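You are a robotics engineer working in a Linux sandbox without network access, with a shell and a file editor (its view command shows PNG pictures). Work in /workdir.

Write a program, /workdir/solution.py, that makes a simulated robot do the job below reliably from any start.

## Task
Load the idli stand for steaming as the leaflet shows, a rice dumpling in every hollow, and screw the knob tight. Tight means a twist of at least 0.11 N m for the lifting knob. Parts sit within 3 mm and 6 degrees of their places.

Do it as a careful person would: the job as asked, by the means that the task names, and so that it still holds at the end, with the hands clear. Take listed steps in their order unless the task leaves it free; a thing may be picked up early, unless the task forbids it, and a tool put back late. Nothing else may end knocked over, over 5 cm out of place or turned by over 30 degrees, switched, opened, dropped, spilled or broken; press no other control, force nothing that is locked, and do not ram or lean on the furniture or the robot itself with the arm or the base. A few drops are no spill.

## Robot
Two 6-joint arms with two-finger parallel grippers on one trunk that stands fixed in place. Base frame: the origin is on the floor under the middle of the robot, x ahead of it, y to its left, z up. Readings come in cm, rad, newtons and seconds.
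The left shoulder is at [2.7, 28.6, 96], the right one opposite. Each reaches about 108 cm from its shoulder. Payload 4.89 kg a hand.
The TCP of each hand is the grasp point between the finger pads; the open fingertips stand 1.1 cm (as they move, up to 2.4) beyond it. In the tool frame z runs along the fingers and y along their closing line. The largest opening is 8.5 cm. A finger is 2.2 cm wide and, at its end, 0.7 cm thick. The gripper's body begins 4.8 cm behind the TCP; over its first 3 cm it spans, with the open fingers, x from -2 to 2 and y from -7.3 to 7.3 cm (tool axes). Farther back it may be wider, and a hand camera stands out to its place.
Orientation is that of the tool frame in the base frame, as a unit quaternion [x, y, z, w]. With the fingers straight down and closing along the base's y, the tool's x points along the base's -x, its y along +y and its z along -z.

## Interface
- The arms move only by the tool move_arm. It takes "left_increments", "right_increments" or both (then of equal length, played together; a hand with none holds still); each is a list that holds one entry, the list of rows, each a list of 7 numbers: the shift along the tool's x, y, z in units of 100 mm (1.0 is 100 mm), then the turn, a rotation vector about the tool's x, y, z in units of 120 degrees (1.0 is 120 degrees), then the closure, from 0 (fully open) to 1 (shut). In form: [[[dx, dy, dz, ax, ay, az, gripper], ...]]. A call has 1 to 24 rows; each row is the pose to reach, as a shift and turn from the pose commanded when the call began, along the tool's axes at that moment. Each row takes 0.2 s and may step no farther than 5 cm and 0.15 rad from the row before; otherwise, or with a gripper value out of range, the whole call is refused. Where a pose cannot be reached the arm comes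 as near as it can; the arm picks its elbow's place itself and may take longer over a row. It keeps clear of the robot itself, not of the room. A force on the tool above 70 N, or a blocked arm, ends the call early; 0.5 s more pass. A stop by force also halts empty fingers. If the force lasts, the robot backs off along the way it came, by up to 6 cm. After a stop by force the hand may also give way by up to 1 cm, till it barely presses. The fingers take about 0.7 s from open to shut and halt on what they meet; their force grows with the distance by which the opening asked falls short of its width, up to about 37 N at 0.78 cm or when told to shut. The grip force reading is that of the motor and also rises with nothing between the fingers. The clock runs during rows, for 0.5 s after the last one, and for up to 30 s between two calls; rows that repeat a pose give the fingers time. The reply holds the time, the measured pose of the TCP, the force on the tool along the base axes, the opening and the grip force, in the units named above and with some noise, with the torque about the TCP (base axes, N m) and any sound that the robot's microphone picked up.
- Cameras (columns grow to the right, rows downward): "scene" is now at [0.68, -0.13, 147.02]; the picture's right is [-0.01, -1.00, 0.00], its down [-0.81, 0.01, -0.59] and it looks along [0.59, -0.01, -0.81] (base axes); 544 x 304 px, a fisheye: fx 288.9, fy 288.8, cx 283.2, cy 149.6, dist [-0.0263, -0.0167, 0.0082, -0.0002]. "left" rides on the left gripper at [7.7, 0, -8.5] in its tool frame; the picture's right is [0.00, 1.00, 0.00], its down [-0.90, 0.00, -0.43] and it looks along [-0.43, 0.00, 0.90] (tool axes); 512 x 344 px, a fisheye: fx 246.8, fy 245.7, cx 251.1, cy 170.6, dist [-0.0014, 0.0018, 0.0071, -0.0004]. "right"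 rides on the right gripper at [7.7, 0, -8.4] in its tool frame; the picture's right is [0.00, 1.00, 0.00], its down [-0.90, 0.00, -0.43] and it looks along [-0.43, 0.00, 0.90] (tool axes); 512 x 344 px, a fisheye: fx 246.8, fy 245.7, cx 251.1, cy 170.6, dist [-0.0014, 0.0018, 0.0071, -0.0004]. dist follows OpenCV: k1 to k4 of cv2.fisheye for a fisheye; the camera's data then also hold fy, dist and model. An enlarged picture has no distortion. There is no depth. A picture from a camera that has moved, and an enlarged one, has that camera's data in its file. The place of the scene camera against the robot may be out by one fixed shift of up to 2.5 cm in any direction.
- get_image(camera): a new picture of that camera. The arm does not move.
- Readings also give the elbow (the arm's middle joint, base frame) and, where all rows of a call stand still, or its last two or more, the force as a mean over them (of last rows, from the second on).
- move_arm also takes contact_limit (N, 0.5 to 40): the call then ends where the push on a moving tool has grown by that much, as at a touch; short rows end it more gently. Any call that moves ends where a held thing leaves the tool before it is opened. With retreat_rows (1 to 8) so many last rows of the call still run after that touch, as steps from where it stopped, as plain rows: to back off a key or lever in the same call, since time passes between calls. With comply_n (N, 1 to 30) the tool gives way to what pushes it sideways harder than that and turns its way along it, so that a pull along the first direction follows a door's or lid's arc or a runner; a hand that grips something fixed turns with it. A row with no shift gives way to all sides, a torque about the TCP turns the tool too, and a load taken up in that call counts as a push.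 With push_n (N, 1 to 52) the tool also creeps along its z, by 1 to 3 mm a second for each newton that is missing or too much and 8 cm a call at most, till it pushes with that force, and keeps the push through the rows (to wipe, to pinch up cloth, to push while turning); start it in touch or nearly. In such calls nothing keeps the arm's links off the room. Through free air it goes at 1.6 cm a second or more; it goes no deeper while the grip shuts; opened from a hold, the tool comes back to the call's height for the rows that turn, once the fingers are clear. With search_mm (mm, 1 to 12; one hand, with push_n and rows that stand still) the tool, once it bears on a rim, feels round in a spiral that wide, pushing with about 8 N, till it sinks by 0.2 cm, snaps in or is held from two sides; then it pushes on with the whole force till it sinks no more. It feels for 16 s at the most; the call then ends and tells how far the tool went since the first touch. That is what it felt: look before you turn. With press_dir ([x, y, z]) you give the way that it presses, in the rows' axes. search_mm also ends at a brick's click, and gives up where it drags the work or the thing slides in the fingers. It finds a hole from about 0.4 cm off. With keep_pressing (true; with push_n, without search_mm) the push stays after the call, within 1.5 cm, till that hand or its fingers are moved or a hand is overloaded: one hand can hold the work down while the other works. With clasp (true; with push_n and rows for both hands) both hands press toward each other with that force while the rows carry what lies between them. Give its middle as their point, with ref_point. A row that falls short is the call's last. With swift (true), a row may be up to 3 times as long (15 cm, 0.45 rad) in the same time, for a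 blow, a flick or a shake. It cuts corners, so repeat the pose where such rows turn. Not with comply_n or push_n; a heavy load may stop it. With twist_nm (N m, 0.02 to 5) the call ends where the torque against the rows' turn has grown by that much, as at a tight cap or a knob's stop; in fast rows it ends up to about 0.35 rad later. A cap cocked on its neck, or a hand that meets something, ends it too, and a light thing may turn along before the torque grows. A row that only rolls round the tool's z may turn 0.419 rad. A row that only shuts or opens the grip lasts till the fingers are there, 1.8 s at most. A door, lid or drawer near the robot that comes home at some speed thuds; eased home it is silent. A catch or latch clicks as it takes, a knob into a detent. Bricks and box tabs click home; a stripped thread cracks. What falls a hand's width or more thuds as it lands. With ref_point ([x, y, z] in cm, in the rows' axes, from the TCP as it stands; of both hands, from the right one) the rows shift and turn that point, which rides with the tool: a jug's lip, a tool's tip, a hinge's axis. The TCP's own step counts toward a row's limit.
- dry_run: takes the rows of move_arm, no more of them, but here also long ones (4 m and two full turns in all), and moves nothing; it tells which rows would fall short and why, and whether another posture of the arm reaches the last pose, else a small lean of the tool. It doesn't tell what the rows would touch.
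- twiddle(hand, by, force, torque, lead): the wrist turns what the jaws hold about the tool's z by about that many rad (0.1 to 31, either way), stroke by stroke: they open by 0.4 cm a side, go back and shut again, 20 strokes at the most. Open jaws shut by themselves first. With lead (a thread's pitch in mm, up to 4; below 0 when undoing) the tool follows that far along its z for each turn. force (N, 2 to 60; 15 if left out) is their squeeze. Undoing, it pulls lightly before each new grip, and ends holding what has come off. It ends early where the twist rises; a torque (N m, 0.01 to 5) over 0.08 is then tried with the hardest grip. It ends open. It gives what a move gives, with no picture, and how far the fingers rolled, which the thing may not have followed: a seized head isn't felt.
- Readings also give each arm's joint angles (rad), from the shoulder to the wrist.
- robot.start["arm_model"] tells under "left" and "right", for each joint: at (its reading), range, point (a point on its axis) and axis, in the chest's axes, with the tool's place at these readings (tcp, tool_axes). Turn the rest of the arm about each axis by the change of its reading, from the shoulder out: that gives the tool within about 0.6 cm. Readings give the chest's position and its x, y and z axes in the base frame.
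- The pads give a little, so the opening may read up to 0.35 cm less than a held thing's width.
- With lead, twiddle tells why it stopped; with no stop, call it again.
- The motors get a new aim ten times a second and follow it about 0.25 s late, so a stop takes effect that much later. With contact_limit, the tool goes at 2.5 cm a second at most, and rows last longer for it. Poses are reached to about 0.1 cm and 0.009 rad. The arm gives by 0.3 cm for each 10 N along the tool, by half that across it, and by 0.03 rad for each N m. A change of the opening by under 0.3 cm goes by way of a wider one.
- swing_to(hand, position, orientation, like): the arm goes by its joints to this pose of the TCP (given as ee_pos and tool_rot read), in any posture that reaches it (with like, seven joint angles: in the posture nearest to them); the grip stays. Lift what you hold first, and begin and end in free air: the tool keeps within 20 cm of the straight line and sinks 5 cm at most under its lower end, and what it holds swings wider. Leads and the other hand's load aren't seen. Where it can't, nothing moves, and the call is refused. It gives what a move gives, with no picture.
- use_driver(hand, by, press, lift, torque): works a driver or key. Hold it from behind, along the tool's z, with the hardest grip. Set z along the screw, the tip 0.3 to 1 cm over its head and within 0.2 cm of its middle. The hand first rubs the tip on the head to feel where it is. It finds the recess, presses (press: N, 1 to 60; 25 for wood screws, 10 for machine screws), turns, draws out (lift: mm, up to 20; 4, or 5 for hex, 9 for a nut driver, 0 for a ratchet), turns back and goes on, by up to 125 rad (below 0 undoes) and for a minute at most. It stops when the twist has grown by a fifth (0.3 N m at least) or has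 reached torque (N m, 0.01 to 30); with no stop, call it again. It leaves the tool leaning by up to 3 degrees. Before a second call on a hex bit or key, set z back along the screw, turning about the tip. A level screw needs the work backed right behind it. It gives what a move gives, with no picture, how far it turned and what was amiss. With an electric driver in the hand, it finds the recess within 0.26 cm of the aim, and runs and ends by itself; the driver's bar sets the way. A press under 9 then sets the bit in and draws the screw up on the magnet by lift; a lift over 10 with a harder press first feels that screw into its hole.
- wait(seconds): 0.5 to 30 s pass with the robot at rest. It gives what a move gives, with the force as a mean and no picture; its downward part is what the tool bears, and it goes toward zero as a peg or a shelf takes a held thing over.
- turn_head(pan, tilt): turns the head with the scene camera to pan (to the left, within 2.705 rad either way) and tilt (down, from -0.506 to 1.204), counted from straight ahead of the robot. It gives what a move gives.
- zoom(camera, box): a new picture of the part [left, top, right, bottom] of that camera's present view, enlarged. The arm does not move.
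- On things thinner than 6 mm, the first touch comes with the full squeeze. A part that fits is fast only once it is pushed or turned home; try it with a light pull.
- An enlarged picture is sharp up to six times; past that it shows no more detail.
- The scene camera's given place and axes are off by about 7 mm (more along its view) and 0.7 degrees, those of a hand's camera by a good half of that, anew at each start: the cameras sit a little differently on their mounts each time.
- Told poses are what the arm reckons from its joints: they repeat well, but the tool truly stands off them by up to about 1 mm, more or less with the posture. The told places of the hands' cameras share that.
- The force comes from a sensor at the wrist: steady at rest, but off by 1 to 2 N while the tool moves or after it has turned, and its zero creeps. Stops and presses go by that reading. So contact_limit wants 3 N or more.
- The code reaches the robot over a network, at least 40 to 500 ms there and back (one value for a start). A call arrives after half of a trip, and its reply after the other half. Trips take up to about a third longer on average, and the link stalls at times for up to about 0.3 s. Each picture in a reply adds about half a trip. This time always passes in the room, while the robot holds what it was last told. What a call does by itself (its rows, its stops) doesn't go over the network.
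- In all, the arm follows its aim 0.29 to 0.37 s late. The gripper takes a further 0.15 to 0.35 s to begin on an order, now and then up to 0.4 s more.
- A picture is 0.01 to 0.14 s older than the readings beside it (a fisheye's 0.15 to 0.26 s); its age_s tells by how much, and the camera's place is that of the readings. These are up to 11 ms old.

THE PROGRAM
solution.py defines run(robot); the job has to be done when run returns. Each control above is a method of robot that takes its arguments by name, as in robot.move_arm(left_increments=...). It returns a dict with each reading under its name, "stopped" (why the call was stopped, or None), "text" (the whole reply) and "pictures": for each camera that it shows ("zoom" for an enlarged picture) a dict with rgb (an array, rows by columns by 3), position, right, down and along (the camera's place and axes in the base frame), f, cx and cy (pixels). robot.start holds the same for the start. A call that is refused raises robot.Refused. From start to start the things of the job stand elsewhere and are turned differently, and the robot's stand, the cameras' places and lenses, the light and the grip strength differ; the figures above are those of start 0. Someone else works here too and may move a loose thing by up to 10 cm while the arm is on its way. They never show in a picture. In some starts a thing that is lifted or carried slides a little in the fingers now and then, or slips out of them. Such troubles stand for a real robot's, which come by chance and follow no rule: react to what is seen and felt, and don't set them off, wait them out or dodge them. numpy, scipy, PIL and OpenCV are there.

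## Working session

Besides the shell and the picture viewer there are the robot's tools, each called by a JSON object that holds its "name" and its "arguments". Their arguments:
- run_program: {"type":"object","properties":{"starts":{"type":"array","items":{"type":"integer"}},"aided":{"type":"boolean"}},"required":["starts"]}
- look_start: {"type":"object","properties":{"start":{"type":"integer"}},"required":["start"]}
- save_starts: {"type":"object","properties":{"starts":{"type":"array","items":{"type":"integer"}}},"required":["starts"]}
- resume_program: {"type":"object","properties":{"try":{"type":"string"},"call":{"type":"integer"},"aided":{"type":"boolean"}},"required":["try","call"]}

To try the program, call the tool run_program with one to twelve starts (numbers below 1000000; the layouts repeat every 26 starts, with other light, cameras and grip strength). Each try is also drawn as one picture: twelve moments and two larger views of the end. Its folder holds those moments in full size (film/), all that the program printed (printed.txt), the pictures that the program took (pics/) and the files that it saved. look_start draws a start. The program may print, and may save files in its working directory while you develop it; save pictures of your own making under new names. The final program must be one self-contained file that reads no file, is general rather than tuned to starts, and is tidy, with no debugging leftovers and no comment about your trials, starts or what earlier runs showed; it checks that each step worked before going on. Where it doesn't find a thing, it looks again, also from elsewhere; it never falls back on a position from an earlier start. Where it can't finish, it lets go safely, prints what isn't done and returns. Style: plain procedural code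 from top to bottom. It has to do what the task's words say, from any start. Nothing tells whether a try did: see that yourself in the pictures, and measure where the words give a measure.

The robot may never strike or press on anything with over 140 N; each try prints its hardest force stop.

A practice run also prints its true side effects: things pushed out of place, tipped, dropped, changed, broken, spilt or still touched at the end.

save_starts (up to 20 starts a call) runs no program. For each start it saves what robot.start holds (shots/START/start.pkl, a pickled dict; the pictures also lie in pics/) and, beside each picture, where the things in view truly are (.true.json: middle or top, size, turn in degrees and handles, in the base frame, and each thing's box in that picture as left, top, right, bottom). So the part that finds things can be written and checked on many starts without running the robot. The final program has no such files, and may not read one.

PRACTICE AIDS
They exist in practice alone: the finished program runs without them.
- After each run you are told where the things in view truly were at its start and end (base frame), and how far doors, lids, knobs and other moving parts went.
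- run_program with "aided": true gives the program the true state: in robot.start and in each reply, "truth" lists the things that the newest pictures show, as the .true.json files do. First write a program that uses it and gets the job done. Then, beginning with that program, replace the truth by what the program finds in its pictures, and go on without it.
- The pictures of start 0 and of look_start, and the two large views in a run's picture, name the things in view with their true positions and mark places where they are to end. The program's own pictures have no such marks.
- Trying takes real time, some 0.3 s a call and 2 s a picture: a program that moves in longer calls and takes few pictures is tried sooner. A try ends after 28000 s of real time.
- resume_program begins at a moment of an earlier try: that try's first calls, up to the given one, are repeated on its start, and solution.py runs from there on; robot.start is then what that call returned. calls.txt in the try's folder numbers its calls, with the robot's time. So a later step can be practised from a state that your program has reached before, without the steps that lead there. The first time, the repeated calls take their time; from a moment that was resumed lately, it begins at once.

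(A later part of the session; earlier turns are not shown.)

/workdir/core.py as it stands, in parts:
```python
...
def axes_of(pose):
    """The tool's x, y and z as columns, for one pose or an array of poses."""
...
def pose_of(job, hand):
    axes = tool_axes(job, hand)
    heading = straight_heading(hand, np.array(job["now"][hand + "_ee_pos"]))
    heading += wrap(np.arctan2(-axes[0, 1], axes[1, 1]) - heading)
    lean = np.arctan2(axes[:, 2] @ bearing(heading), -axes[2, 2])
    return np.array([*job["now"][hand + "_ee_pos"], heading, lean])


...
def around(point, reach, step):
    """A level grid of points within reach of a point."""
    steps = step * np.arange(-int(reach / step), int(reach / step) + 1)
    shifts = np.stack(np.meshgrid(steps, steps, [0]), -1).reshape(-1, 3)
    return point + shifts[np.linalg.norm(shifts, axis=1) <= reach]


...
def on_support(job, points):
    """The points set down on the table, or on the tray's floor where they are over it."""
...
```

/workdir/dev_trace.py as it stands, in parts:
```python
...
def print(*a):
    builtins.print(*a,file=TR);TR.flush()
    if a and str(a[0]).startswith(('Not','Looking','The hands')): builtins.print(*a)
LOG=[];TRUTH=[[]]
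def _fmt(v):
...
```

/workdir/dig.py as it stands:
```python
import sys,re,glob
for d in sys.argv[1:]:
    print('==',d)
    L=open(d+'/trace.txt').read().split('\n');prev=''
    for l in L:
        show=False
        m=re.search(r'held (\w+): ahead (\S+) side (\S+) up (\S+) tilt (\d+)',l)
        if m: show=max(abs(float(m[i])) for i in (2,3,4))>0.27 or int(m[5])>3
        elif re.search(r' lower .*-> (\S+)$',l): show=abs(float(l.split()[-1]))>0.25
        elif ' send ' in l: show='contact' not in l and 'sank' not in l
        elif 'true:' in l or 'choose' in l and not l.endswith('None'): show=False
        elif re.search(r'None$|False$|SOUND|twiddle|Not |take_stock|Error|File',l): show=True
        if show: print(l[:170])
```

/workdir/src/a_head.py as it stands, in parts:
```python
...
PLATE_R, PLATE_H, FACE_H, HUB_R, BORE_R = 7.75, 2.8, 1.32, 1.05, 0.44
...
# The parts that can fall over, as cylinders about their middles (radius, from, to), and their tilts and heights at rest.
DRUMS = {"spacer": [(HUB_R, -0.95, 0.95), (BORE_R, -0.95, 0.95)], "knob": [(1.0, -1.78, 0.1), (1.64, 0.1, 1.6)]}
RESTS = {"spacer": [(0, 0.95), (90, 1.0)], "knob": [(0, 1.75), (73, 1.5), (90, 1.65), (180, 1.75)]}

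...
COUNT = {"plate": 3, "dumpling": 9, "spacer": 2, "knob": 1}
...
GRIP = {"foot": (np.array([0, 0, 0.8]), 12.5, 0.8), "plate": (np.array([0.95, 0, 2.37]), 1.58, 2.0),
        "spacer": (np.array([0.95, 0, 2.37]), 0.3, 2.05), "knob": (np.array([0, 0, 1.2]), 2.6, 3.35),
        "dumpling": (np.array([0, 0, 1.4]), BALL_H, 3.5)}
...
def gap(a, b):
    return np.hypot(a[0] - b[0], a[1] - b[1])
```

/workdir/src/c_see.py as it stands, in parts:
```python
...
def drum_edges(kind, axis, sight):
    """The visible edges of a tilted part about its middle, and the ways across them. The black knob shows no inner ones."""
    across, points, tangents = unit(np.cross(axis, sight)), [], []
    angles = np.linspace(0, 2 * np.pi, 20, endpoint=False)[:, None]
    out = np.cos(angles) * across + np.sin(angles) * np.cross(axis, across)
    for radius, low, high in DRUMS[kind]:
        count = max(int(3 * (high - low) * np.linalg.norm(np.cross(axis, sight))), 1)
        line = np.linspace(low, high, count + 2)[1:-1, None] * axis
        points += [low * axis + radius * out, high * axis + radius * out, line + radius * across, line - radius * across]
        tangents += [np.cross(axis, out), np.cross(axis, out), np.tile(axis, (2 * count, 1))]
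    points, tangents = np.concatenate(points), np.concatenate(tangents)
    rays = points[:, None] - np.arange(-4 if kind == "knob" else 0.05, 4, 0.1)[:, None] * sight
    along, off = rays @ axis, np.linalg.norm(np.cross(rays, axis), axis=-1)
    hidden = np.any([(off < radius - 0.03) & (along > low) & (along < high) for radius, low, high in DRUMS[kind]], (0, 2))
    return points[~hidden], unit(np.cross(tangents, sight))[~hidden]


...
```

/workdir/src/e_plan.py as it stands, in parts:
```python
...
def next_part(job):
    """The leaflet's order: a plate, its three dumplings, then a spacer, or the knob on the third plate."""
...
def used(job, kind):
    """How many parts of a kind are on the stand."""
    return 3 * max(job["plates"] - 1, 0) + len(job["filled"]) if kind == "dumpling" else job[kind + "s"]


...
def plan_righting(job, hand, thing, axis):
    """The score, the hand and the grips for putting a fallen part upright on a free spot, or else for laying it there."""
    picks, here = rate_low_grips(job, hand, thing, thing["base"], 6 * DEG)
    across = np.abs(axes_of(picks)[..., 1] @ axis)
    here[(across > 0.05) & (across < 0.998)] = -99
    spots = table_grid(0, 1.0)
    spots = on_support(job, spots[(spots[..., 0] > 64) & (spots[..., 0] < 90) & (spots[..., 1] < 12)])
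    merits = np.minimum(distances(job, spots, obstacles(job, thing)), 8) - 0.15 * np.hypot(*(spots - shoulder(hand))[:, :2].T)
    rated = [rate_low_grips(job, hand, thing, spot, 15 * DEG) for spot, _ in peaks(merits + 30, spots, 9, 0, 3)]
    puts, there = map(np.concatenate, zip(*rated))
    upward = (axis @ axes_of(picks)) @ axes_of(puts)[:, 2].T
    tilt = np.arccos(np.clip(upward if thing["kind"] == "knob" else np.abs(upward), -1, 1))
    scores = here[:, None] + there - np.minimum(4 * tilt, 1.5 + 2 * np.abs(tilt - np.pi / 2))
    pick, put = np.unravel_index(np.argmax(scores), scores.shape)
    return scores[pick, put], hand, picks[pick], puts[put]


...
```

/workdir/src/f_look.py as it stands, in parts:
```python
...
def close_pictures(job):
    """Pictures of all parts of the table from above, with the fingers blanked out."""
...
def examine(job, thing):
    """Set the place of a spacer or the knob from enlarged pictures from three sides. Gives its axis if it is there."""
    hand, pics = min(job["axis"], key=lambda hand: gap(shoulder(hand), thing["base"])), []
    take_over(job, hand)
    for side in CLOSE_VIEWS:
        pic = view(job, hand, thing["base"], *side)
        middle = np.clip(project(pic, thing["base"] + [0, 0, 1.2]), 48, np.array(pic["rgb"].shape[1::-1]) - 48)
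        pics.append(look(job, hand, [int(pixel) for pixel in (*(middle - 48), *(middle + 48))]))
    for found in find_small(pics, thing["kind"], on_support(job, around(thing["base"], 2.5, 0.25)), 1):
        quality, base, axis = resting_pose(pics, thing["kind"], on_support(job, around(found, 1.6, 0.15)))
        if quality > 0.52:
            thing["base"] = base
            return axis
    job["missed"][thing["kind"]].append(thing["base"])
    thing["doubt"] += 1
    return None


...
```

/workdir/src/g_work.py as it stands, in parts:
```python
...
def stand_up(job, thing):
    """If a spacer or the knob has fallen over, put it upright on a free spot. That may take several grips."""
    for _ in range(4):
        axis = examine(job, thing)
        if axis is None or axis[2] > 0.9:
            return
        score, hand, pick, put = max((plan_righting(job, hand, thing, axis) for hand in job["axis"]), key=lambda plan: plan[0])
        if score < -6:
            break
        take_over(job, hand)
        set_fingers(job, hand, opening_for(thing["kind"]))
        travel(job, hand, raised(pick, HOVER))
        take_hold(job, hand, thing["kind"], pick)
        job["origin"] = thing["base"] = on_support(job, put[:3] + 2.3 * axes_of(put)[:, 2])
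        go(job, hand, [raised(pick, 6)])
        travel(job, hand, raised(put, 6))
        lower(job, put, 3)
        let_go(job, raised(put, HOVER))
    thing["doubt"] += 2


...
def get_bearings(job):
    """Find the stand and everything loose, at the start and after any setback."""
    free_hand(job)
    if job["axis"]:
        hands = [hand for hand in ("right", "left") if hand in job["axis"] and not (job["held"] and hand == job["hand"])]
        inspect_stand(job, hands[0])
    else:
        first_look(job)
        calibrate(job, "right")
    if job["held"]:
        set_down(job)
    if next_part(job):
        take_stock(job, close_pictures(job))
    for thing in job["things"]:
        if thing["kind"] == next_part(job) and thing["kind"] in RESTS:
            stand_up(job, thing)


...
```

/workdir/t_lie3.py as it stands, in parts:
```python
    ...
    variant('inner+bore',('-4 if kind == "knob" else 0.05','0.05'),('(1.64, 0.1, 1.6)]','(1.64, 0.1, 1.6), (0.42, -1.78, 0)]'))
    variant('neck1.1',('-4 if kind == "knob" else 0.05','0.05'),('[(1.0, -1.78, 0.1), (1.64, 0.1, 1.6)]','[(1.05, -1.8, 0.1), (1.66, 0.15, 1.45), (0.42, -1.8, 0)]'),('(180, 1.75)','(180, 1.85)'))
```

```bash
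cd /workdir && python3 - <<'EOF'
def rep(f,a,b):
    s=open('src/'+f).read();assert s.count(a)==1,(f,a,s.count(a));open('src/'+f,'w').write(s.replace(a,b))
rep('a_head.py','''DRUMS = {"spacer": [(HUB_R, -0.95, 0.95), (BORE_R, -0.95, 0.95)], "knob": [(1.0, -1.78, 0.1), (1.64, 0.1, 1.6)]}''','''DRUMS = {"spacer": [(HUB_R, -0.95, 0.95), (BORE_R, -0.95, 0.95)],
         "knob": [(HUB_R, -1.8, 0.1), (1.66, 0.15, 1.45), (BORE_R, -1.8, 0)]}''')
rep('a_head.py','(180, 1.75)','(180, 1.85)')
rep('c_see.py','np.arange(-4 if kind == "knob" else 0.05, 4, 0.1)','np.arange(0.05, 4, 0.1)')
rep('c_see.py','and the ways across them. The black knob shows no inner ones."""','and the ways across them."""')
rep('f_look.py','around(found, 1.6, 0.15)))\n        if quality > 0.52:\n            thing["base"] = base\n','around(found, 2, 0.15)))\n        if quality > 0.46:\n            thing.update(base=base, doubt=0)\n')
rep('e_plan.py','''    spots = on_support(job, spots[(spots[..., 0] > 64) & (spots[..., 0] < 90) & (spots[..., 1] < 12)])
''','''    x, y = spots[..., 0], spots[..., 1]
    spots = on_support(job, spots[(x > 65) & (x < 90) & (y < 12) & (gap((x, y), thing["base"]) > 6)])
''')
rep('e_plan.py','''    upward = (axis @ axes_of(picks)) @ axes_of(puts)[:, 2].T
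    tilt = np.arccos(np.clip(upward if thing["kind"] == "knob" else np.abs(upward), -1, 1))
    scores = here[:, None] + there - np.minimum(4 * tilt, 1.5 + 2 * np.abs(tilt - np.pi / 2))
''','''    outward, upward = [axis @ axes_of(picks) @ axes_of(puts)[:, row].T for row in (0, 2)]
    if thing["kind"] == "spacer":
        outward, upward = -np.abs(outward), np.abs(upward)
    tilt = np.arccos(np.clip(upward, -1, 1))
    scores = here[:, None] + there - np.minimum(4 * tilt, 1.9 + 2 * np.abs(tilt - np.pi / 2) + 0.4 * outward)
''')
rep('g_work.py','''    """If a spacer or the knob has fallen over, put it upright on a free spot. That may take several grips."""''','''    """If a spacer or the knob has fallen over, put it upright on a free spot. Tells whether it was there at all."""''')
rep('g_work.py','''        if axis is None or axis[2] > 0.9:
            return
''','''        if axis is None or axis[2] > 0.9:
            return axis is not None
''')
rep('g_work.py','''    thing["doubt"] += 2
''','''    thing["doubt"] = 2
    return True
''')
rep('g_work.py','''    if next_part(job):
        take_stock(job, close_pictures(job))
    for thing in job["things"]:
        if thing["kind"] == next_part(job) and thing["kind"] in RESTS:
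            stand_up(job, thing)
''','''    kind = next_part(job)
    if kind:
        take_stock(job, close_pictures(job))
    if kind in RESTS:
        loose = COUNT[kind] - used(job, kind)
        for thing in job["things"]:
            if thing["kind"] == kind and loose:
                loose -= stand_up(job, thing)
''')
EOF
cat > dev_slip.py <<'EOF'
CHANCE={'plate':0.5,'spacer':0.4,'knob':0.5,'dumpling':0.12,'foot':0}
SL={'at':None,'rng':None,'count':{}}
_th=take_hold
def take_hold(job,hand,kind,pose):
    SL['at']=None
    _th(job,hand,kind,pose)
    if SL['rng'] is None: SL['rng']=np.random.default_rng(int(abs(job['stand'][0])*1000))
    key=(kind,used(job,kind) if kind!='foot' else 0)
    if sys._getframe(1).f_code.co_name=='fetch' and SL['rng'].uniform()<CHANCE[kind] and SL['count'].get(key,0)<2:
        SL['at']=job['now']['time']+SL['rng'].uniform(1.5,5.5);SL['count'][key]=SL['count'].get(key,0)+1
_sd=send
def send(job,hand,rows,**o):
    if SL['at'] is None or not job['held'] or hand!=job['hand'] or o: return _sd(job,hand,rows,**o)
    k=max(int((SL['at']-job['now']['time'])/0.2),0)
    if k>=len(rows): return _sd(job,hand,rows,**o)
    SL['at']=None;c=job['closure'][hand];op=1-(GRIP[job['held']][2]+1.0)/8.5
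    rows=list(rows)[:k+4];rows+=[rows[-1]]*2
    job['now']=job['robot'].move_arm(**{hand+'_increments':[[[float(v) for v in r]+[float(c if i<k else op)] for i,r in enumerate(rows)]]})
    print('FORCED SLIP',job['held'],_fmt(pose_of(job,hand)),'stand',_fmt(job['stand']));SL['show']=job['held']
    return _sd(job,hand,[[0]*6]*4) or 'slip'
_ts=take_stock
def take_stock(job,pics):
    _ts(job,pics)
    T={}
    for e in LOG[-8:]:
        for t in e['truth']: T[(t['name'],tuple(t['centre']))]=t
    T=[t for t in T.values() if t['name']!='stand foot' and 'tray' not in t['name']]
    st=job['stand'];odd=[]
    for t in T:
        kd=[k for k in COUNT if k in t['name']]
        if not kd: continue
        kd=kd[0];z=t['centre'][2]-on_support(job,np.array(t['centre'],float))[2]-dict(plate=1.4,spacer=.95,knob=1.75,dumpling=1.68)[kd]
        if gap(t['centre'],st)<(5.5 if kd=='dumpling' else 0.8) and z>1: continue
        known=any(o['kind']==kd and gap(o['base'],t['centre'])<1.2 for o in job['things'])
        if abs(z)>0.3 or (t['tilt']>2 and kd!='dumpling') or not known: odd.append('%s %s tilt %d%s'%(kd,t['centre'],t['tilt'],'' if known else ' UNSEEN'))
    if odd: print('   ODD',odd)
EOF
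python3 build.py dev_trace.py dev_slip.py && python3 -c "import solution" && sed -i "s/None\$|False\$|SOUND|twiddle|Not |take_stock|Error|File/False\$|SOUND|Not |Looking|FORCED|ODD|Error|File|stand_up|set_down/" dig.py
```

```text
(no output)
```

{"name": "run_program", "arguments": {"starts": [22,55,56,57,58,59], "aided": true}}

```text
start 22: the program ran to its end; ended at 1212 s after 630 calls; force stops 0; side effects: none; picture: runs/026_start22/film.png
truly, at the start (base frame, cm): stand foot middle [87.8, 6.0, 81.5], turned 178.0 degrees; idli plate middle [69.9, 7.4, 75.4], turned -90.0 degrees; rice dumpling middle [75.4, -54.7, 75.7], turned -12.0 degrees; rice dumpling middle [78.1, -15.0, 75.7], turned -129.0 degrees; rice dumpling middle [68.6, -51.9, 75.7], turned 166.0 degrees; brass spacer middle [99.2, -51.3, 74.9], turned 24.0 degrees; idli plate middle [71.8, 33.9, 75.4], turned -99.0 degrees; rice dumpling middle [93.8, -26.9, 75.7], turned 50.0 degrees; rice dumpling middle [86.7, -18.4, 75.7], turned 3.0 degrees; rice dumpling middle [94.3, -20.4, 75.7], turned -46.0 degrees; brass spacer middle [78.4, -23.0, 74.9], turned 120.0 degrees; idli plate middle [94.3, 31.9, 75.4], turned -166.0 degrees; rice dumpling middle [95.3, -43.8, 75.7], turned -81.0 degrees; rice dumpling middle [93.6, -51.9, 75.7], turned -40.0 degrees; rice dumpling middle [95.3, -35.0, 75.7], turned 31.0 degrees; lifting knob middle [104.5, -43.8, 75.7], turned -56.0 degrees
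truly, at the end (base frame, cm): stand foot middle [85.6, 7.1, 81.5], turned 178.0 degrees; idli plate middle [85.6, 7.1, 77.0], turned -60.0 degrees; rice dumpling middle [81.8, 5.0, 87.0], turned 30.0 degrees; rice dumpling middle [85.7, 11.8, 77.6], turned -159.0 degrees; rice dumpling middle [89.6, 5.2, 87.0], turned -157.0 degrees; idli plate middle [85.6, 7.2, 86.4], turned -58.0 degrees; rice dumpling middle [89.6, 5.3, 82.3], turned -137.0 degrees; rice dumpling middle [81.8, 5.0, 77.6], turned -27.0 degrees; idli plate middle [85.6, 7.1, 81.7], turned -179.0 degrees; rice dumpling middle [81.8, 4.8, 82.3], turned -49.0 degrees; rice dumpling middle [85.4, 11.8, 87.0], turned 19.0 degrees; rice dumpling middle [85.6, 11.6, 82.3], turned 18.0 degrees; lifting knob middle [114.4, -45.8, 75.7], turned -54.0 degrees
Looking again, as the dumpling slipped out of the fingers.
Looking again, as the spacer slipped out of the fingers.
Looking again, as the spacer slipped out of the fingers.
Looking again, as the fingers did not get hold of the knob.
Looking again, as no knob was found where a hand can take it.
Looking again, as no knob was found where a hand can take it.
Looking again, as no knob was found where a hand can take it.
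Looking again, as no knob was found where a hand can take it.
Looking again, as no knob was found where a hand can take it.
Looking again, as no knob was found where a hand can take it.
Not done, as no knob was found where a hand can take it. The knob is not tight. Parts not on the stand: 1 knob.

start 55: the program ran to its end; ended at 1267 s after 683 calls; force stops 0; side effects: none; picture: runs/026_start55/film.png
truly, at the start (base frame, cm): stand foot middle [78.3, -16.4, 81.5], turned -88.0 degrees; idli plate middle [70.8, 1.6, 75.4], turned -86.0 degrees; rice dumpling middle [66.2, -21.3, 75.7], turned -92.0 degrees; rice dumpling middle [72.0, -62.2, 75.7], turned 75.0 degrees; rice dumpling middle [81.5, -43.5, 76.1], turned -103.0 degrees; brass spacer middle [78.3, -60.7, 74.9], turned 31.0 degrees; idli plate middle [79.6, 23.8, 75.4], turned 50.0 degrees; rice dumpling middle [96.5, -47.4, 75.7], turned 179.0 degrees; rice dumpling middle [64.8, -62.5, 75.7], turned -29.0 degrees; rice dumpling middle [99.8, -57.4, 75.7], turned 27.0 degrees; brass spacer middle [87.9, -56.7, 74.9], turned 17.0 degrees; idli plate middle [89.3, 2.6, 75.4], turned -88.0 degrees; rice dumpling middle [75.9, -33.0, 75.7], turned -128.0 degrees; rice dumpling middle [64.4, -27.5, 75.7], turned 105.0 degrees; lifting knob middle [89.4, -29.2, 75.7], turned -135.0 degrees; steel tray middle [74.5, -47.0, 74.7], turned -90.0 degrees
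truly, at the end (base frame, cm): stand foot middle [77.6, -17.0, 81.5], turned -93.0 degrees; idli plate middle [86.0, -10.7, 76.4], turned -84.0 degrees; rice dumpling middle [81.4, -19.3, 78.1], turned -25.0 degrees; rice dumpling middle [72.0, -62.2, 75.7], turned 75.0 degrees; rice dumpling middle [81.5, -43.5, 76.1], turned -103.0 degrees; brass spacer middle [78.3, -60.7, 74.9], turned 31.0 degrees; idli plate middle [77.6, -17.0, 77.5], turned 58.0 degrees; rice dumpling middle [96.5, -47.4, 75.7], turned 179.0 degrees; rice dumpling middle [64.8, -62.5, 75.7], turned -29.0 degrees; rice dumpling middle [99.8, -57.4, 75.7], turned 27.0 degrees; brass spacer middle [77.6, -17.0, 79.8], turned 34.0 degrees; idli plate middle [78.6, -5.7, 76.6], turned -75.0 degrees; rice dumpling middle [94.9, -19.6, 75.7], turned -174.0 degrees; rice dumpling middle [77.9, -12.8, 78.3], turned -148.0 degrees; rice dumpling middle [73.9, -19.0, 77.8], turned 132.0 degrees; lifting knob middle [89.4, -25.8, 75.7], turned -89.0 degrees
Looking again, as the plate slipped out of the fingers.
Looking again, as the plate slipped out of the fingers.
Looking again, as the dumpling slipped out of the fingers.
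Looking again, as the spacer slipped out of the fingers.
Looking again, as the fingers did not get hold of the spacer.
Looking again, as the spacer slipped out of the fingers.
Looking again, as the spacer slipped out of the fingers.
Looking again, as the stand is not seen where it was.
Looking again, as the spacer slipped out of the fingers.
Looking again, as no plate was found where a hand can take it.
Looking again, as no plate was found where a hand can take it.
Looking again, as no plate was found where a hand can take it.
Looking again, as no plate was found where a hand can take it.
Looking again, as no plate was found where a hand can take it.
Looking again, as no plate was found where a hand can take it.
Looking again, as no plate was found where a hand can take it.
Not done, as no plate was found where a hand can take it. The knob is not tight. Parts not on the stand: 2 plate, 6 dumpling, 1 spacer, 1 knob.

start 56: the program ran to its end; ended at 1690 s after 643 calls; force stops 0; side effects: none; picture: runs/026_start56/film.png
truly, at the start (base frame, cm): stand foot middle [80.9, -6.5, 81.5], turned -88.0 degrees; idli plate middle [71.8, 9.7, 75.4], turned -90.0 degrees; rice dumpling middle [69.8, -3.1, 75.7], turned 122.0 degrees; rice dumpling middle [69.9, -10.7, 75.7], turned 3.0 degrees; rice dumpling middle [69.0, -19.7, 75.7], turned -102.0 degrees; brass spacer middle [82.3, -16.5, 74.9], turned -77.0 degrees; idli plate middle [68.3, 33.6, 75.4], turned 123.0 degrees; rice dumpling middle [62.5, -9.8, 75.7], turned -67.0 degrees; rice dumpling middle [64.1, -34.9, 75.7], turned -67.0 degrees; rice dumpling middle [64.3, -50.3, 75.7], turned 81.0 degrees; brass spacer middle [97.0, -37.1, 74.9], turned -171.0 degrees; idli plate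 middle [89.6, 25.2, 75.4], turned 87.0 degrees; rice dumpling middle [95.9, 0.6, 75.7], turned 160.0 degrees; rice dumpling middle [77.6, -52.6, 75.7], turned -63.0 degrees; rice dumpling middle [91.9, -40.6, 75.7], turned 30.0 degrees; lifting knob middle [91.3, -14.4, 75.7], turned -104.0 degrees
truly, at the end (base frame, cm): stand foot middle [80.9, -6.5, 81.5], turned -88.0 degrees; idli plate middle [80.9, -6.5, 77.0], turned -68.0 degrees; rice dumpling middle [81.6, -2.2, 77.6], turned 73.0 degrees; rice dumpling middle [81.7, -2.1, 82.3], turned -141.0 degrees; idli plate middle [80.9, -6.6, 86.4], turned 49.0 degrees; rice dumpling middle [84.4, -9.5, 82.3], turned -114.0 degrees; rice dumpling middle [76.7, -7.9, 82.3], turned -58.0 degrees; rice dumpling middle [76.6, -8.1, 87.0], turned 120.0 degrees; idli plate middle [81.0, -6.5, 81.7], turned 50.0 degrees; rice dumpling middle [76.7, -8.1, 77.6], turned 168.0 degrees; rice dumpling middle [84.1, -9.5, 87.0], turned -36.0 degrees; rice dumpling middle [81.7, -2.0, 87.0], turned 100.0 degrees; lifting knob middle [80.9, -6.5, 89.5], turned 122.0 degrees
Looking again, as the plate slipped out of the fingers.
Looking again, as the plate slipped out of the fingers.
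Looking again, as the dumpling slipped out of the fingers.
Looking again, as the fingers did not get hold of the spacer.
Looking again, as the plate slipped out of the fingers.
Looking again, as the dumpling slipped out of the fingers.
Looking again, as the knob slipped out of the fingers.
Looking again, as the knob slipped out of the fingers.

start 57: the program ran to its end; ended at 884 s after 381 calls; force stops 0; side effects: none; picture: runs/026_start57/film.png
truly, at the start (base frame, cm): stand foot middle [86.1, -14.6, 81.5], turned -90.0 degrees; idli plate middle [77.0, 1.0, 75.4], turned -90.0 degrees; rice dumpling middle [69.7, -61.7, 75.7], turned -90.0 degrees; rice dumpling middle [79.4, -28.3, 75.7], turned -119.0 degrees; rice dumpling middle [102.2, -39.7, 75.7], turned 79.0 degrees; brass spacer middle [91.1, -25.6, 74.9], turned -33.0 degrees; idli plate middle [72.5, 24.7, 75.4], turned 120.0 degrees; rice dumpling middle [95.9, -32.6, 75.7], turned 48.0 degrees; rice dumpling middle [69.1, -17.6, 75.7], turned -116.0 degrees; rice dumpling middle [94.3, -47.3, 75.7], turned -112.0 degrees; brass spacer middle [95.2, -21.8, 74.9], turned -1.0 degrees; idli plate middle [98.8, 7.7, 75.4], turned -99.0 degrees; rice dumpling middle [73.0, -24.0, 75.7], turned 162.0 degrees; rice dumpling middle [76.0, -14.0, 75.7], turned 136.0 degrees; rice dumpling middle [87.4, -31.7, 75.7], turned 10.0 degrees; lifting knob middle [104.3, -51.8, 75.7], turned -125.0 degrees
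truly, at the end (base frame, cm): stand foot middle [86.1, -14.3, 81.5], turned -90.0 degrees; idli plate middle [86.1, -14.3, 77.0], turned -71.0 degrees; rice dumpling middle [81.9, -15.5, 87.0], turned -49.0 degrees; rice dumpling middle [86.9, -9.6, 87.1], turned 135.0 degrees; idli plate middle [86.1, -14.3, 86.4], turned 48.0 degrees; rice dumpling middle [82.0, -15.8, 82.3], turned 61.0 degrees; rice dumpling middle [89.2, -17.1, 82.4], turned -146.0 degrees; rice dumpling middle [89.1, -17.5, 87.0], turned -166.0 degrees; idli plate middle [86.1, -14.3, 81.7], turned -72.0 degrees; rice dumpling middle [81.9, -15.7, 77.6], turned 171.0 degrees; rice dumpling middle [87.0, -10.0, 77.6], turned 92.0 degrees; lifting knob middle [98.3, -51.8, 75.7], turned -110.0 degrees
Looking again, as the dumpling slipped out of the fingers.
Looking again, as the spacer slipped out of the fingers.
Looking again, as the right hand was stopped on its way.
Looking again, as the knob could not be set down.
Looking again, as the knob could not be set down.
Looking again, as the knob could not be set down.
Looking again, as the knob could not be set down.
Looking again, as the knob could not be set down.
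Looking again, as the knob could not be set down.
Not done, as the knob could not be set down. The knob is not tight. Parts not on the stand: 1 knob.

start 58: the program ran to its end; ended at 1545 s after 691 calls; force stops 0; side effects: none; picture: runs/026_start58/film.png
truly, at the start (base frame, cm): stand foot middle [81.0, -4.5, 81.5], turned -91.0 degrees; idli plate middle [72.4, 14.4, 75.4], turned -101.0 degrees; rice dumpling middle [76.8, -44.7, 76.1], turned -80.0 degrees; rice dumpling middle [68.6, -17.2, 75.7], turned 94.0 degrees; rice dumpling middle [86.7, -18.6, 75.7], turned -152.0 degrees; brass spacer middle [74.7, -15.9, 74.9], turned 91.0 degrees; idli plate middle [70.4, 38.0, 75.4], turned 63.0 degrees; rice dumpling middle [70.5, -44.4, 76.1], turned 156.0 degrees; rice dumpling middle [91.3, -34.9, 75.7], turned -120.0 degrees; rice dumpling middle [69.5, -54.1, 75.7], turned -94.0 degrees; brass spacer middle [92.4, -2.4, 74.9], turned 133.0 degrees; idli plate middle [101.9, 26.6, 75.4], turned 2.0 degrees; rice dumpling middle [92.1, -9.6, 75.7], turned -23.0 degrees; rice dumpling middle [61.9, -37.3, 75.7], turned 64.0 degrees; rice dumpling middle [97.6, -36.4, 75.7], turned -97.0 degrees; lifting knob middle [83.2, -55.0, 75.7], turned 111.0 degrees
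truly, at the end (base frame, cm): stand foot middle [81.1, -4.6, 81.5], turned -91.0 degrees; idli plate middle [81.1, -4.6, 77.0], turned -65.0 degrees; rice dumpling middle [81.5, -0.2, 87.0], turned 40.0 degrees; rice dumpling middle [77.1, -6.5, 77.6], turned 99.0 degrees; idli plate middle [81.1, -4.6, 86.4], turned 54.0 degrees; rice dumpling middle [84.6, -7.2, 87.0], turned -120.0 degrees; rice dumpling middle [81.5, -0.2, 82.3], turned -142.0 degrees; rice dumpling middle [77.1, -6.2, 87.0], turned -57.0 degrees; idli plate middle [81.1, -4.6, 81.7], turned -65.0 degrees; rice dumpling middle [81.6, 0.0, 77.6], turned -65.0 degrees; rice dumpling middle [77.1, -6.5, 82.3], turned 88.0 degrees; lifting knob middle [81.1, -4.6, 89.5], turned 141.0 degrees
Looking again, as the plate slipped out of the fingers.
Looking again, as the spacer slipped out of the fingers.
Looking again, as the fingers did not get hold of the spacer.
Looking again, as the fingers did not get hold of the spacer.
Looking again, as the spacer slipped out of the fingers.
Looking again, as the fingers did not get hold of the spacer.
Looking again, as the knob slipped out of the fingers.
Looking again, as the knob slipped out of the fingers.

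start 59: the program ran to its end; ended at 1035 s after 534 calls; force stops 0; side effects: none; picture: runs/026_start59/film.png
truly, at the start (base frame, cm): stand foot middle [88.2, -9.3, 81.5], turned -2.0 degrees; idli plate middle [71.4, 5.0, 75.4], turned -96.0 degrees; rice dumpling middle [92.4, -52.0, 75.7], turned -143.0 degrees; rice dumpling middle [90.7, -23.1, 75.7], turned 109.0 degrees; rice dumpling middle [66.2, -56.5, 75.7], turned 0.0 degrees; brass spacer middle [73.4, -59.3, 74.9], turned -70.0 degrees; idli plate middle [67.1, 33.0, 75.4], turned -139.0 degrees; rice dumpling middle [81.3, -20.2, 75.7], turned 167.0 degrees; rice dumpling middle [69.3, -26.7, 75.7], turned -95.0 degrees; rice dumpling middle [62.2, -28.3, 75.7], turned 131.0 degrees; brass spacer middle [71.2, -9.8, 74.9], turned 179.0 degrees; idli plate middle [94.3, 27.3, 75.4], turned -55.0 degrees; rice dumpling middle [65.4, -12.0, 75.7], turned -107.0 degrees; rice dumpling middle [83.2, -38.0, 76.1], turned 42.0 degrees; rice dumpling middle [90.9, -36.7, 75.7], turned 43.0 degrees; lifting knob middle [106.3, -49.3, 75.7], turned -59.0 degrees
truly, at the end (base frame, cm): stand foot middle [86.3, -9.6, 81.5], turned -2.0 degrees; idli plate middle [86.3, -9.6, 77.0], turned -75.0 degrees; rice dumpling middle [92.4, -52.0, 75.7], turned -143.0 degrees; rice dumpling middle [89.4, -12.9, 77.6], turned 176.0 degrees; rice dumpling middle [66.2, -56.5, 75.7], turned 0.0 degrees; idli plate middle [67.1, 33.0, 75.4], turned -139.0 degrees; rice dumpling middle [87.3, -5.2, 77.6], turned 123.0 degrees; rice dumpling middle [87.4, -5.4, 82.3], turned -173.0 degrees; rice dumpling middle [62.2, -28.3, 75.7], turned 131.0 degrees; brass spacer middle [90.0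, -9.5, 77.8], turned -148.0 degrees; idli plate middle [86.3, -9.6, 81.7], turned -76.0 degrees; rice dumpling middle [82.0, -10.8, 77.6], turned -108.0 degrees; rice dumpling middle [81.9, -10.8, 82.3], turned 50.0 degrees; rice dumpling middle [89.5, -12.9, 82.3], turned 114.0 degrees; lifting knob middle [106.3, -49.3, 75.7], turned -59.0 degrees
Looking again, as the plate slipped out of the fingers.
Looking again, as the spacer slipped out of the fingers.
Looking again, as the spacer slipped out of the fingers.
Looking again, as the plate slipped out of the fingers.
Looking again, as the dumpling slipped out of the fingers.
Looking again, as no spacer was found where a hand can take it.
Looking again, as no spacer was found where a hand can take it.
Looking again, as no spacer was found where a hand can take it.
Looking again, as no spacer was found where a hand can take it.
Looking again, as no spacer was found where a hand can take it.
Looking again, as no spacer was found where a hand can take it.
Looking again, as no spacer was found where a hand can take it.
Not done, as no spacer was found where a hand can take it. The knob is not tight. Parts not on the stand: 1 plate, 3 dumpling, 1 spacer, 1 knob.
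```

```bash
cd /workdir; python3 dig.py runs/026_start22 runs/026_start57 | cut -c1-200
```

```text
== runs/026_start22
  52.8 #32 take_stock  -> None
  71.5 #39 take_hold right foot [87.4 6.0 87.23 h22 l25] -> None
  80.8 #45 count_if_on_rod q0.08 plate -> False
  84.1 #47 count_if_on_rod q0.07 plate -> False
  84.1 #47 shift_stand [85.5  7.  74. ] -> None
 118.1 #62 take_hold left plate [69.5 7.9 78.06 h-34 l36] -> None
 126.0 #67 lower [85.1 7.3 79.66 h-2 l36] -> 13.34
 159.5 #79 take_hold right dumpling [77.3 -15.1 76.84 h11 l34] -> None
 173.0 #84 lower [84.8 11.8 79.60 h-18 l34] 4 -> -0.41
 188.1 #93 take_hold right dumpling [86.0 -18.4 76.92 h7 l28] -> None
 201.9 #98 lower [89.2 4.3 79.83 h81 l28] 4 -> -0.39
 217.8 #107 take_hold right dumpling [93.7 -20.3 76.98 h5 l22] -> None
 230.9 #112 lower [81.2 4.8 79.80 h23 l22] 4 -> -0.39
 246.5 #121 take_hold right spacer [78.0 -22.9 76.84 h5 l27] -> None
 284.0 #139 take_hold left plate [93.7 31.9 78.06 h14 l36] -> None
 317.2 #154 take_hold right dumpling [93.0 -26.8 76.84 h1 l34] -> None
 363.3 #180 take_stock  -> None
 381.1 #187 take_hold right dumpling [94.5 -34.8 76.84 h-4 l34] -> None
 393.2 #192 lower [84.8 11.9 84.43 h-18 l34] 4 -> -0.40
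 410.4 #201 take_hold right dumpling [94.7 -43.6 76.98 h-10 l22] -> None
 422.7 #206 lower [81.3 4.8 84.49 h23 l22] 4 -> -0.39
 440.0 #215 take_hold right spacer [98.8 -51.2 76.84 h-14 l27] -> None
 453.1 #222 count_if_on_rod q0.10 spacer -> False
 456.4 #224 count_if_on_rod q0.41 spacer -> False
 485.3 #241 take_stock  -> None
 515.6 #256 take_hold right spacer [92.4 -11.1 76.60 h42 l45] -> None
 554.1 #276 take_hold right spacer [65.7 -19.0 76.84 h9 l27] -> None
 566.4 #283 count_if_on_rod q0.11 spacer -> False
 569.7 #285 count_if_on_rod q0.37 spacer -> False
 598.6 #302 take_stock  -> None
 627.9 #318 take_hold right spacer [86.0 -2.9 76.84 h94 l27] -> None
 661.2 #333 take_hold left plate [71.3 34.3 78.06 h-27 l36] -> None
 669.1 #338 lower [85.1 7.1 89.06 h13 l36] -> 4.14
 691.2 #348 take_hold left plate [85.2 7.6 89.06 h-32 l36] -> None
 696.4 #352 turn_plate  -> None
 714.5 #359 take_hold right dumpling [93.0 -51.6 76.98 h-15 l22] -> None
 725.7 #364 lower [85.0 11.4 89.26 h46 l22] 4 -> -0.38
 745.1 #374 take_hold right dumpling [68.0 -51.6 76.98 h-21 l22] -> None
 755.9 #379 lower [89.0 5.0 89.30 h17 l22] 4 -> -0.40
 772.5 #388 take_hold right dumpling [74.8 -54.4 76.98 h-21 l22] -> None
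 783.4 #393 lower [81.3 4.7 89.25 h23 l22] 4 -> -0.36
 810.4 #407 count_if_on_rod q0.72 knob -> False
 813.8 #409 count_if_on_rod q0.30 knob -> False
 842.6 #426 take_stock  -> None
 867.5 #439 count_if_on_rod q0.28 knob -> False
 870.8 #441 count_if_on_rod q0.30 knob -> False
 899.7 #458 take_stock  -> None
 925.2 #471 count_if_on_rod q0.22 knob -> False
 928.6 #473 count_if_on_rod q0.36 knob -> False
 957.6 #490 take_stock  -> None
 982.4 #503 count_if_on_rod q0.26 knob -> False
 985.7 #505 count_if_on_rod q0.25 knob -> False
1014.5 #522 take_stock  -> None
1040.2 #535 count_if_on_rod q0.28 knob -> False
1043.5 #537 count_if_on_rod q0.28 knob -> False
1072.3 #554 take_stock  -> None
1097.7 #567 count_if_on_rod q0.29 knob -> False
1101.1 #569 count_if_on_rod q0.29 knob -> False
1130.0 #586 take_stock  -> None
1155.2 #599 count_if_on_rod q0.24 knob -> False
1158.5 #601 count_if_on_rod q0.35 knob -> False
1187.3 #618 take_stock  -> None
Not done, as no knob was found where a hand can take it. The knob is not tight. Parts not on the stand: 1 knob.
== runs/026_start57
  57.8 #32 take_stock  -> None
  91.6 #46 take_hold left plate [76.5 1.3 78.06 h-36 l36] -> None
 130.5 #61 take_hold right dumpling [75.4 -14.1 76.98 h12 l22] -> None
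 145.0 #66 lower [86.4 -9.9 79.74 h-35 l22] 4 -> -0.38
 163.6 #76 take_hold right dumpling [78.8 -28.3 76.98 h0 l22] -> None
 211.7 #102 take_stock  -> None
 231.8 #109 take_hold right dumpling [78.8 -28.1 76.98 h0 l22] -> None
 247.2 #114 lower [89.2 -18.0 79.84 h71 l22] 4 -> -0.39
 265.6 #123 take_hold right dumpling [72.3 -24.0 76.98 h4 l22] -> None
 279.4 #128 lower [81.3 -16.1 79.79 h9 l22] 4 -> -0.35
 296.5 #137 take_hold right spacer [94.8 -21.8 76.84 h4 l27] -> None
 315.3 #148 count_if_on_rod q0.10 plate -> False
 347.6 #165 take_stock  -> None
 364.1 #171 take_hold left plate [98.3 8.1 78.06 h-36 l36] -> None
 389.8 #183 take_hold left plate [85.4 -14.5 84.36 h-9 l36] -> None
 395.6 #187 turn_plate  -> None
 416.1 #194 take_hold right dumpling [86.8 -31.6 76.98 h-2 l22] -> None
 428.4 #199 lower [86.5 -9.9 84.48 h-35 l22] 4 -> -0.39
 446.0 #208 take_hold right dumpling [68.6 -17.6 77.03 h10 l15] -> None
 458.6 #213 lower [89.0 -17.3 84.71 h-33 l15] 4 -> -0.44
 476.3 #222 take_hold right dumpling [95.2 -32.5 76.98 h-3 l22] -> None
 488.5 #227 lower [81.3 -16.0 84.49 h9 l22] 4 -> -0.33
 505.9 #236 take_hold right spacer [90.8 -25.8 76.84 h54 l27] -> None
 539.5 #251 take_hold left plate [71.9 24.5 78.06 h25 l36] -> None
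 575.1 #266 take_hold right dumpling [101.6 -39.6 76.98 h-7 l22] -> None
 585.5 #271 lower [86.5 -10.5 89.29 h33 l22] 4 -> -0.45
 602.5 #280 take_hold right dumpling [93.7 -47.2 76.98 h-12 l22] -> None
 613.0 #285 lower [88.7 -17.5 89.38 h3 l22] 4 -> -0.39
 631.4 #294 take_hold right dumpling [69.1 -61.4 76.98 h-29 l22] -> None
 642.9 #299 lower [81.3 -16.0 89.28 h9 l22] 4 -> -0.38
 660.6 #308 take_hold right knob [103.5 -51.6 77.64 h-14 l30] -> None
 698.5 #322 lower [103.4 -51.6 77.58 h-14 l35] 4 -> 1.39
 727.3 #331 lower [100.4 -54.9 77.58 h12 l35] 4 -> 1.38
 756.3 #340 lower [106.4 -54.6 77.58 h-15 l35] 4 -> 1.37
 785.5 #349 lower [100.4 -48.6 77.58 h-12 l35] 4 -> 1.38
 814.2 #358 lower [105.0 -47.7 77.58 h37 l35] 4 -> 1.92
 843.3 #367 lower [103.4 -57.8 77.59 h-1 l35] 4 -> 1.35
 872.0 #376 lower [97.4 -51.8 77.58 h2 l35] 4 -> 1.34
Not done, as the knob could not be set down. The knob is not tight. Parts not on the stand: 1 knob.
 873.4 #377 lower [97.4 -51.8 76.00 h2 l35] 4 -> 2.90
```

```bash
cd /workdir && cat > dig.py <<'EOF'
import sys,re,glob
for d in sys.argv[1:]:
    print('==',d)
    for l in open(d+'/trace.txt').read().split('\n'):
        show=False
        m=re.search(r'held (\w+): ahead (\S+) side (\S+) up (\S+) tilt (\d+)',l)
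        if m: show=max(abs(float(m[i])) for i in (2,3,4))>0.3 or (int(m[5])>3 and m[1]!='dumpling')
        elif re.search(r' lower .*-> (\S+)$',l): show=float(l.split()[-1])>0.3 or float(l.split()[-1])<(-0.6 if '] 4 ->' in l else -0.3)
        elif ' send ' in l: show='contact' not in l and 'sank' not in l
        elif re.search(r'measure.*False$|SOUND|Not |Looking|FORCED|ODD|Error|File|plan_righting [^-]|set_down',l): show=True
        if show: print(re.sub(r'^ *[\d.]+ #','#',l)[:200])
EOF
python3 dig.py runs/026_start22 runs/026_start57 runs/026_start55; grep -n -A8 "#39[3-9]\|#40[0-5]" runs/026_start22/trace.txt | grep -v true: | head -12 | cut -c1-170;  grep -A8 "#308 " runs/026_start57/trace.txt | grep -v true: | cut -c1-220
```

```text
== runs/026_start22
#67 lower [85.1 7.3 79.66 h-2 l36] -> 13.34
FORCED SLIP dumpling [84.8 11.8 93.34 h-18 l34] stand [85.43  7.18 74.  ]
Looking again, as the dumpling slipped out of the fingers.
FORCED SLIP spacer [90.6 -15.7 92.43 h9 l27] stand [85.5   7.24 74.  ]
Looking again, as the spacer slipped out of the fingers.
   ODD ['spacer [93.7, -10.3, 75.0] tilt 90']
   plan_righting 2.91 right [92.4 -11.1 76.60 h42 l45] [67.6 -18.6 76.60 h15 l-45]
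FORCED SLIP spacer [85.3 7.2 93.05 h24 l26] stand [85.48  7.23 74.  ]
Looking again, as the spacer slipped out of the fingers.
#338 lower [85.1 7.1 89.06 h13 l36] -> 4.14
Looking again, as the fingers did not get hold of the knob.
Looking again, as no knob was found where a hand can take it.
Looking again, as no knob was found where a hand can take it.
Looking again, as no knob was found where a hand can take it.
Looking again, as no knob was found where a hand can take it.
Looking again, as no knob was found where a hand can take it.
Looking again, as no knob was found where a hand can take it.
Not done, as no knob was found where a hand can take it. The knob is not tight. Parts not on the stand: 1 knob.
== runs/026_start57
FORCED SLIP dumpling [79.6 -27.5 93.34 h6 l22] stand [ 86.02 -14.58  74.  ]
Looking again, as the dumpling slipped out of the fingers.
FORCED SLIP spacer [85.8 -14.6 92.66 h10 l27] stand [ 86.03 -14.59  74.  ]
Looking again, as the spacer slipped out of the fingers.
FORCED SLIP knob [85.4 -14.7 93.45 h10 l30] stand [ 86.   -14.59  74.  ]
Looking again, as the right hand was stopped on its way.
#322 lower [103.4 -51.6 77.58 h-14 l35] 4 -> 1.39
Looking again, as the knob could not be set down.
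#331 lower [100.4 -54.9 77.58 h12 l35] 4 -> 1.38
Looking again, as the knob could not be set down.
#340 lower [106.4 -54.6 77.58 h-15 l35] 4 -> 1.37
Looking again, as the knob could not be set down.
#349 lower [100.4 -48.6 77.58 h-12 l35] 4 -> 1.38
Looking again, as the knob could not be set down.
#358 lower [105.0 -47.7 77.58 h37 l35] 4 -> 1.92
Looking again, as the knob could not be set down.
#367 lower [103.4 -57.8 77.59 h-1 l35] 4 -> 1.35
Looking again, as the knob could not be set down.
#376 lower [97.4 -51.8 77.58 h2 l35] 4 -> 1.34
Not done, as the knob could not be set down. The knob is not tight. Parts not on the stand: 1 knob.
#377 lower [97.4 -51.8 76.00 h2 l35] 4 -> 2.90
== runs/026_start55
FORCED SLIP plate [77.8 -16.1 94.50 h-18 l36] stand [ 78.34 -16.37  74.  ]
Looking again, as the plate slipped out of the fingers.
   ODD ['plate [85.8, -11.0, 75.9] tilt 6 UNSEEN']
FORCED SLIP plate [77.6 -16.2 94.45 h-16 l36] stand [ 78.29 -16.37  74.  ]
Looking again, as the plate slipped out of the fingers.
   ODD ['plate [86.0, -11.1, 76.3] tilt 10 UNSEEN', 'plate [79.9, -5.4, 76.4] tilt 14 UNSEEN']
#117 lower [77.7 -16.2 79.66 h-17 l36] -> 1.16
#119 lower [77.8 -16.4 79.66 h-17 l36] -> 0.70
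#121 lower [77.1 -16.9 79.66 h-17 l36] -> 0.66
FORCED SLIP dumpling [73.6 -18.8 93.19 h8 l22] stand [ 78.12 -16.94  74.  ]
Looking again, as the dumpling slipped out of the fingers.
   ODD ['plate [86.0, -11.3, 75.9] tilt 6 UNSEEN', 'plate [78.9, -5.7, 76.5] tilt 13 UNSEEN']
FORCED SLIP spacer [80.2 -26.5 93.33 h2 l27] stand [ 78.12 -16.7   74.  ]
Looking again, as the spacer slipped out of the fingers.
   ODD ['plate [86.0, -11.3, 75.9] tilt 6 UNSEEN', 'spacer [101.9, -30.6, 75.0] tilt 90', 'plate [78.9, -5.7, 76.5] tilt 13 UNSEEN']
   plan_righting 2.57 right [101.2 -29.6 76.74 h-48 l30] [68.0 -29.0 76.30 h0 l-60]
Looking again, as the fingers did not get hold of the spacer.
   ODD ['plate [86.0, -11.3, 75.9] tilt 6 UNSEEN', 'spacer [101.9, -30.6, 75.0] tilt 90', 'plate [78.9, -5.7, 76.5] tilt 13 UNSEEN']
   plan_righting 2.56 right [101.2 -29.5 76.74 h-48 l30] [68.0 -29.0 76.30 h0 l-60]
#292 send right -> stopped in row 4 (right hand): the held thing left the tool; the commanded pose is now the measured one
Looking again, as the spacer slipped out of the fingers.
   ODD ['plate [86.0, -11.3, 75.9] tilt 6 UNSEEN', 'plate [78.9, -5.7, 76.5] tilt 13 UNSEEN']
Looking again, as the spacer slipped out of the fingers.
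   ODD ['plate [86.0, -11.3, 75.9] tilt 6 UNSEEN', 'spacer [103.7, -35.6, 74.9] tilt 180', 'plate [78.9, -5.7, 76.5] tilt 13 UNSEEN']
      held spacer: ahead 0.14 side 0.00 up -0.00 tilt 180 yaw -66 w 1.97
Looking again, as the stand is not seen where it was.
#401 lower [101.6 -35.5 76.79 h-4 l35] 4 -> 0.32
#403 set_down  -> None
   ODD ['plate [86.0, -11.3, 75.9] tilt 6 UNSEEN', 'spacer [102.3, -35.5, 74.9] tilt 180', 'plate [78.9, -5.7, 76.5] tilt 13 UNSEEN']
FORCED SLIP spacer [83.3 -21.2 93.26 h6 l27] stand [ 78.27 -17.    74.  ]
Looking again, as the spacer slipped out of the fingers.
   ODD ['plate [86.0, -11.3, 75.9] tilt 6 UNSEEN', 'spacer [98.4, -32.9, 75.0] tilt 90', 'plate [78.9, -5.7, 76.5] tilt 13 UNSEEN']
   plan_righting 2.59 right [98.4 -34.5 76.52 h-96 l-50] [64.5 -29.0 76.67 h0 l40]
#521 lower [77.9 -16.8 81.24 h9 l27] -> 10.69
#523 lower [77.5 -17.0 81.24 h9 l27] -> 0.74
#525 lower [77.5 -16.9 81.24 h9 l27] -> 0.60
Looking again, as no plate was found where a hand can take it.
   ODD ['plate [86.0, -10.7, 76.4] tilt 7 UNSEEN', 'plate [78.6, -5.7, 76.6] tilt 13 UNSEEN']
Looking again, as no plate was found where a hand can take it.
   ODD ['plate [86.0, -10.7, 76.4] tilt 7 UNSEEN', 'plate [78.6, -5.7, 76.6] tilt 13 UNSEEN']
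Looking again, as no plate was found where a hand can take it.
   ODD ['plate [86.0, -10.7, 76.4] tilt 7 UNSEEN', 'plate [78.6, -5.7, 76.6] tilt 13 UNSEEN']
Looking again, as no plate was found where a hand can take it.
   ODD ['plate [86.0, -10.7, 76.4] tilt 7 UNSEEN', 'plate [78.6, -5.7, 76.6] tilt 13 UNSEEN']
Looking again, as no plate was found where a hand can take it.
   ODD ['plate [86.0, -10.7, 76.4] tilt 7 UNSEEN', 'plate [78.6, -5.7, 76.6] tilt 13 UNSEEN']
Looking again, as no plate was found where a hand can take it.
   ODD ['plate [86.0, -10.7, 76.4] tilt 7 UNSEEN', 'plate [78.6, -5.7, 76.6] tilt 13 UNSEEN']
Looking again, as no plate was found where a hand can take it.
   ODD ['plate [86.0, -10.7, 76.4] tilt 7 UNSEEN', 'plate [78.6, -5.7, 76.6] tilt 13 UNSEEN']
Not done, as no plate was found where a hand can take it. The knob is not tight. Parts not on the stand: 2 plate, 6 dumpling, 1 spacer, 1 knob.
280: 783.4 #393 lower [81.3 4.7 89.25 h23 l22] 4 -> -0.36
282: 786.9 #396 check_stand q0.51  -> [85.63  7.29 84.99] (yaw 91.6 tilt 0.4)
283: 786.9 #396 hollow_scores [85.63  7.29 84.99] (yaw 91.6 tilt 0.4) 0 -> [1.91 1.86 2.12]
284: 786.9 #396 choose knob [85.5   7.22 88.5 ] None -> [103.8 -43.4 77.64 h-9 l30] [84.9 7.0 92.14 h24 l30] right [104.4 -43.5  74. ]
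286: 793.5 #399 measure q0.72 [104.46 -43.61  74.  ] -> True
287-Looking again, as the fingers did not get hold of the knob.
289- 810.4 #407 count_if_on_rod q0.72 knob -> False
290- 810.4 #407 find_round plate [85.5   7.22 85.  ] 11 -> [85.59  7.23 85.  ] (yaw 91.4 tilt 0.0) 0.52
291- 810.4 #407 hollow_scores [85.58  7.2  84.98] (yaw 91.3 tilt 0.0) 0 -> [1.51 1.61 1.5 ]
293- 813.8 #409 count_if_on_rod q0.30 knob -> False
294- 813.8 #409 find_round plate [85.58  7.2  85.  ] 11 -> [85.52  7.29 85.  ] (yaw 91.8 tilt 0.0) 0.51
 660.6 #308 take_hold right knob [103.5 -51.6 77.64 h-14 l30] -> None
      held knob: ahead 0.20 side 0.09 up -0.05 tilt 0 yaw -111 w 3.40
 666.3 #311 check_stand q0.54  -> [ 85.97 -14.55  85.08] (yaw 78.1 tilt 0.3)
FORCED SLIP knob [85.4 -14.7 93.45 h10 l30] stand [ 86.   -14.59  74.  ]
Looking again, as the right hand was stopped on its way.
 681.6 #317 find_round plate [ 86.06 -14.6   85.  ] 11 -> [ 86.14 -14.42  85.  ] (yaw 77.8 tilt 0.0) 0.49
 681.6 #317 hollow_scores [ 86.12 -14.45  85.  ] (yaw 77.3 tilt 0.0) 0 -> [1.4  1.49 1.47]
 684.8 #319 find_round plate [ 86.12 -14.45  85.  ] 11 -> [ 86.11 -14.39  85.  ] (yaw 77.7 tilt 0.0) 0.56
 684.8 #319 hollow_scores [ 86.11 -14.41  84.99] (yaw 77.4 tilt 0.0) 0 -> [1.78 1.66 1.79]
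```

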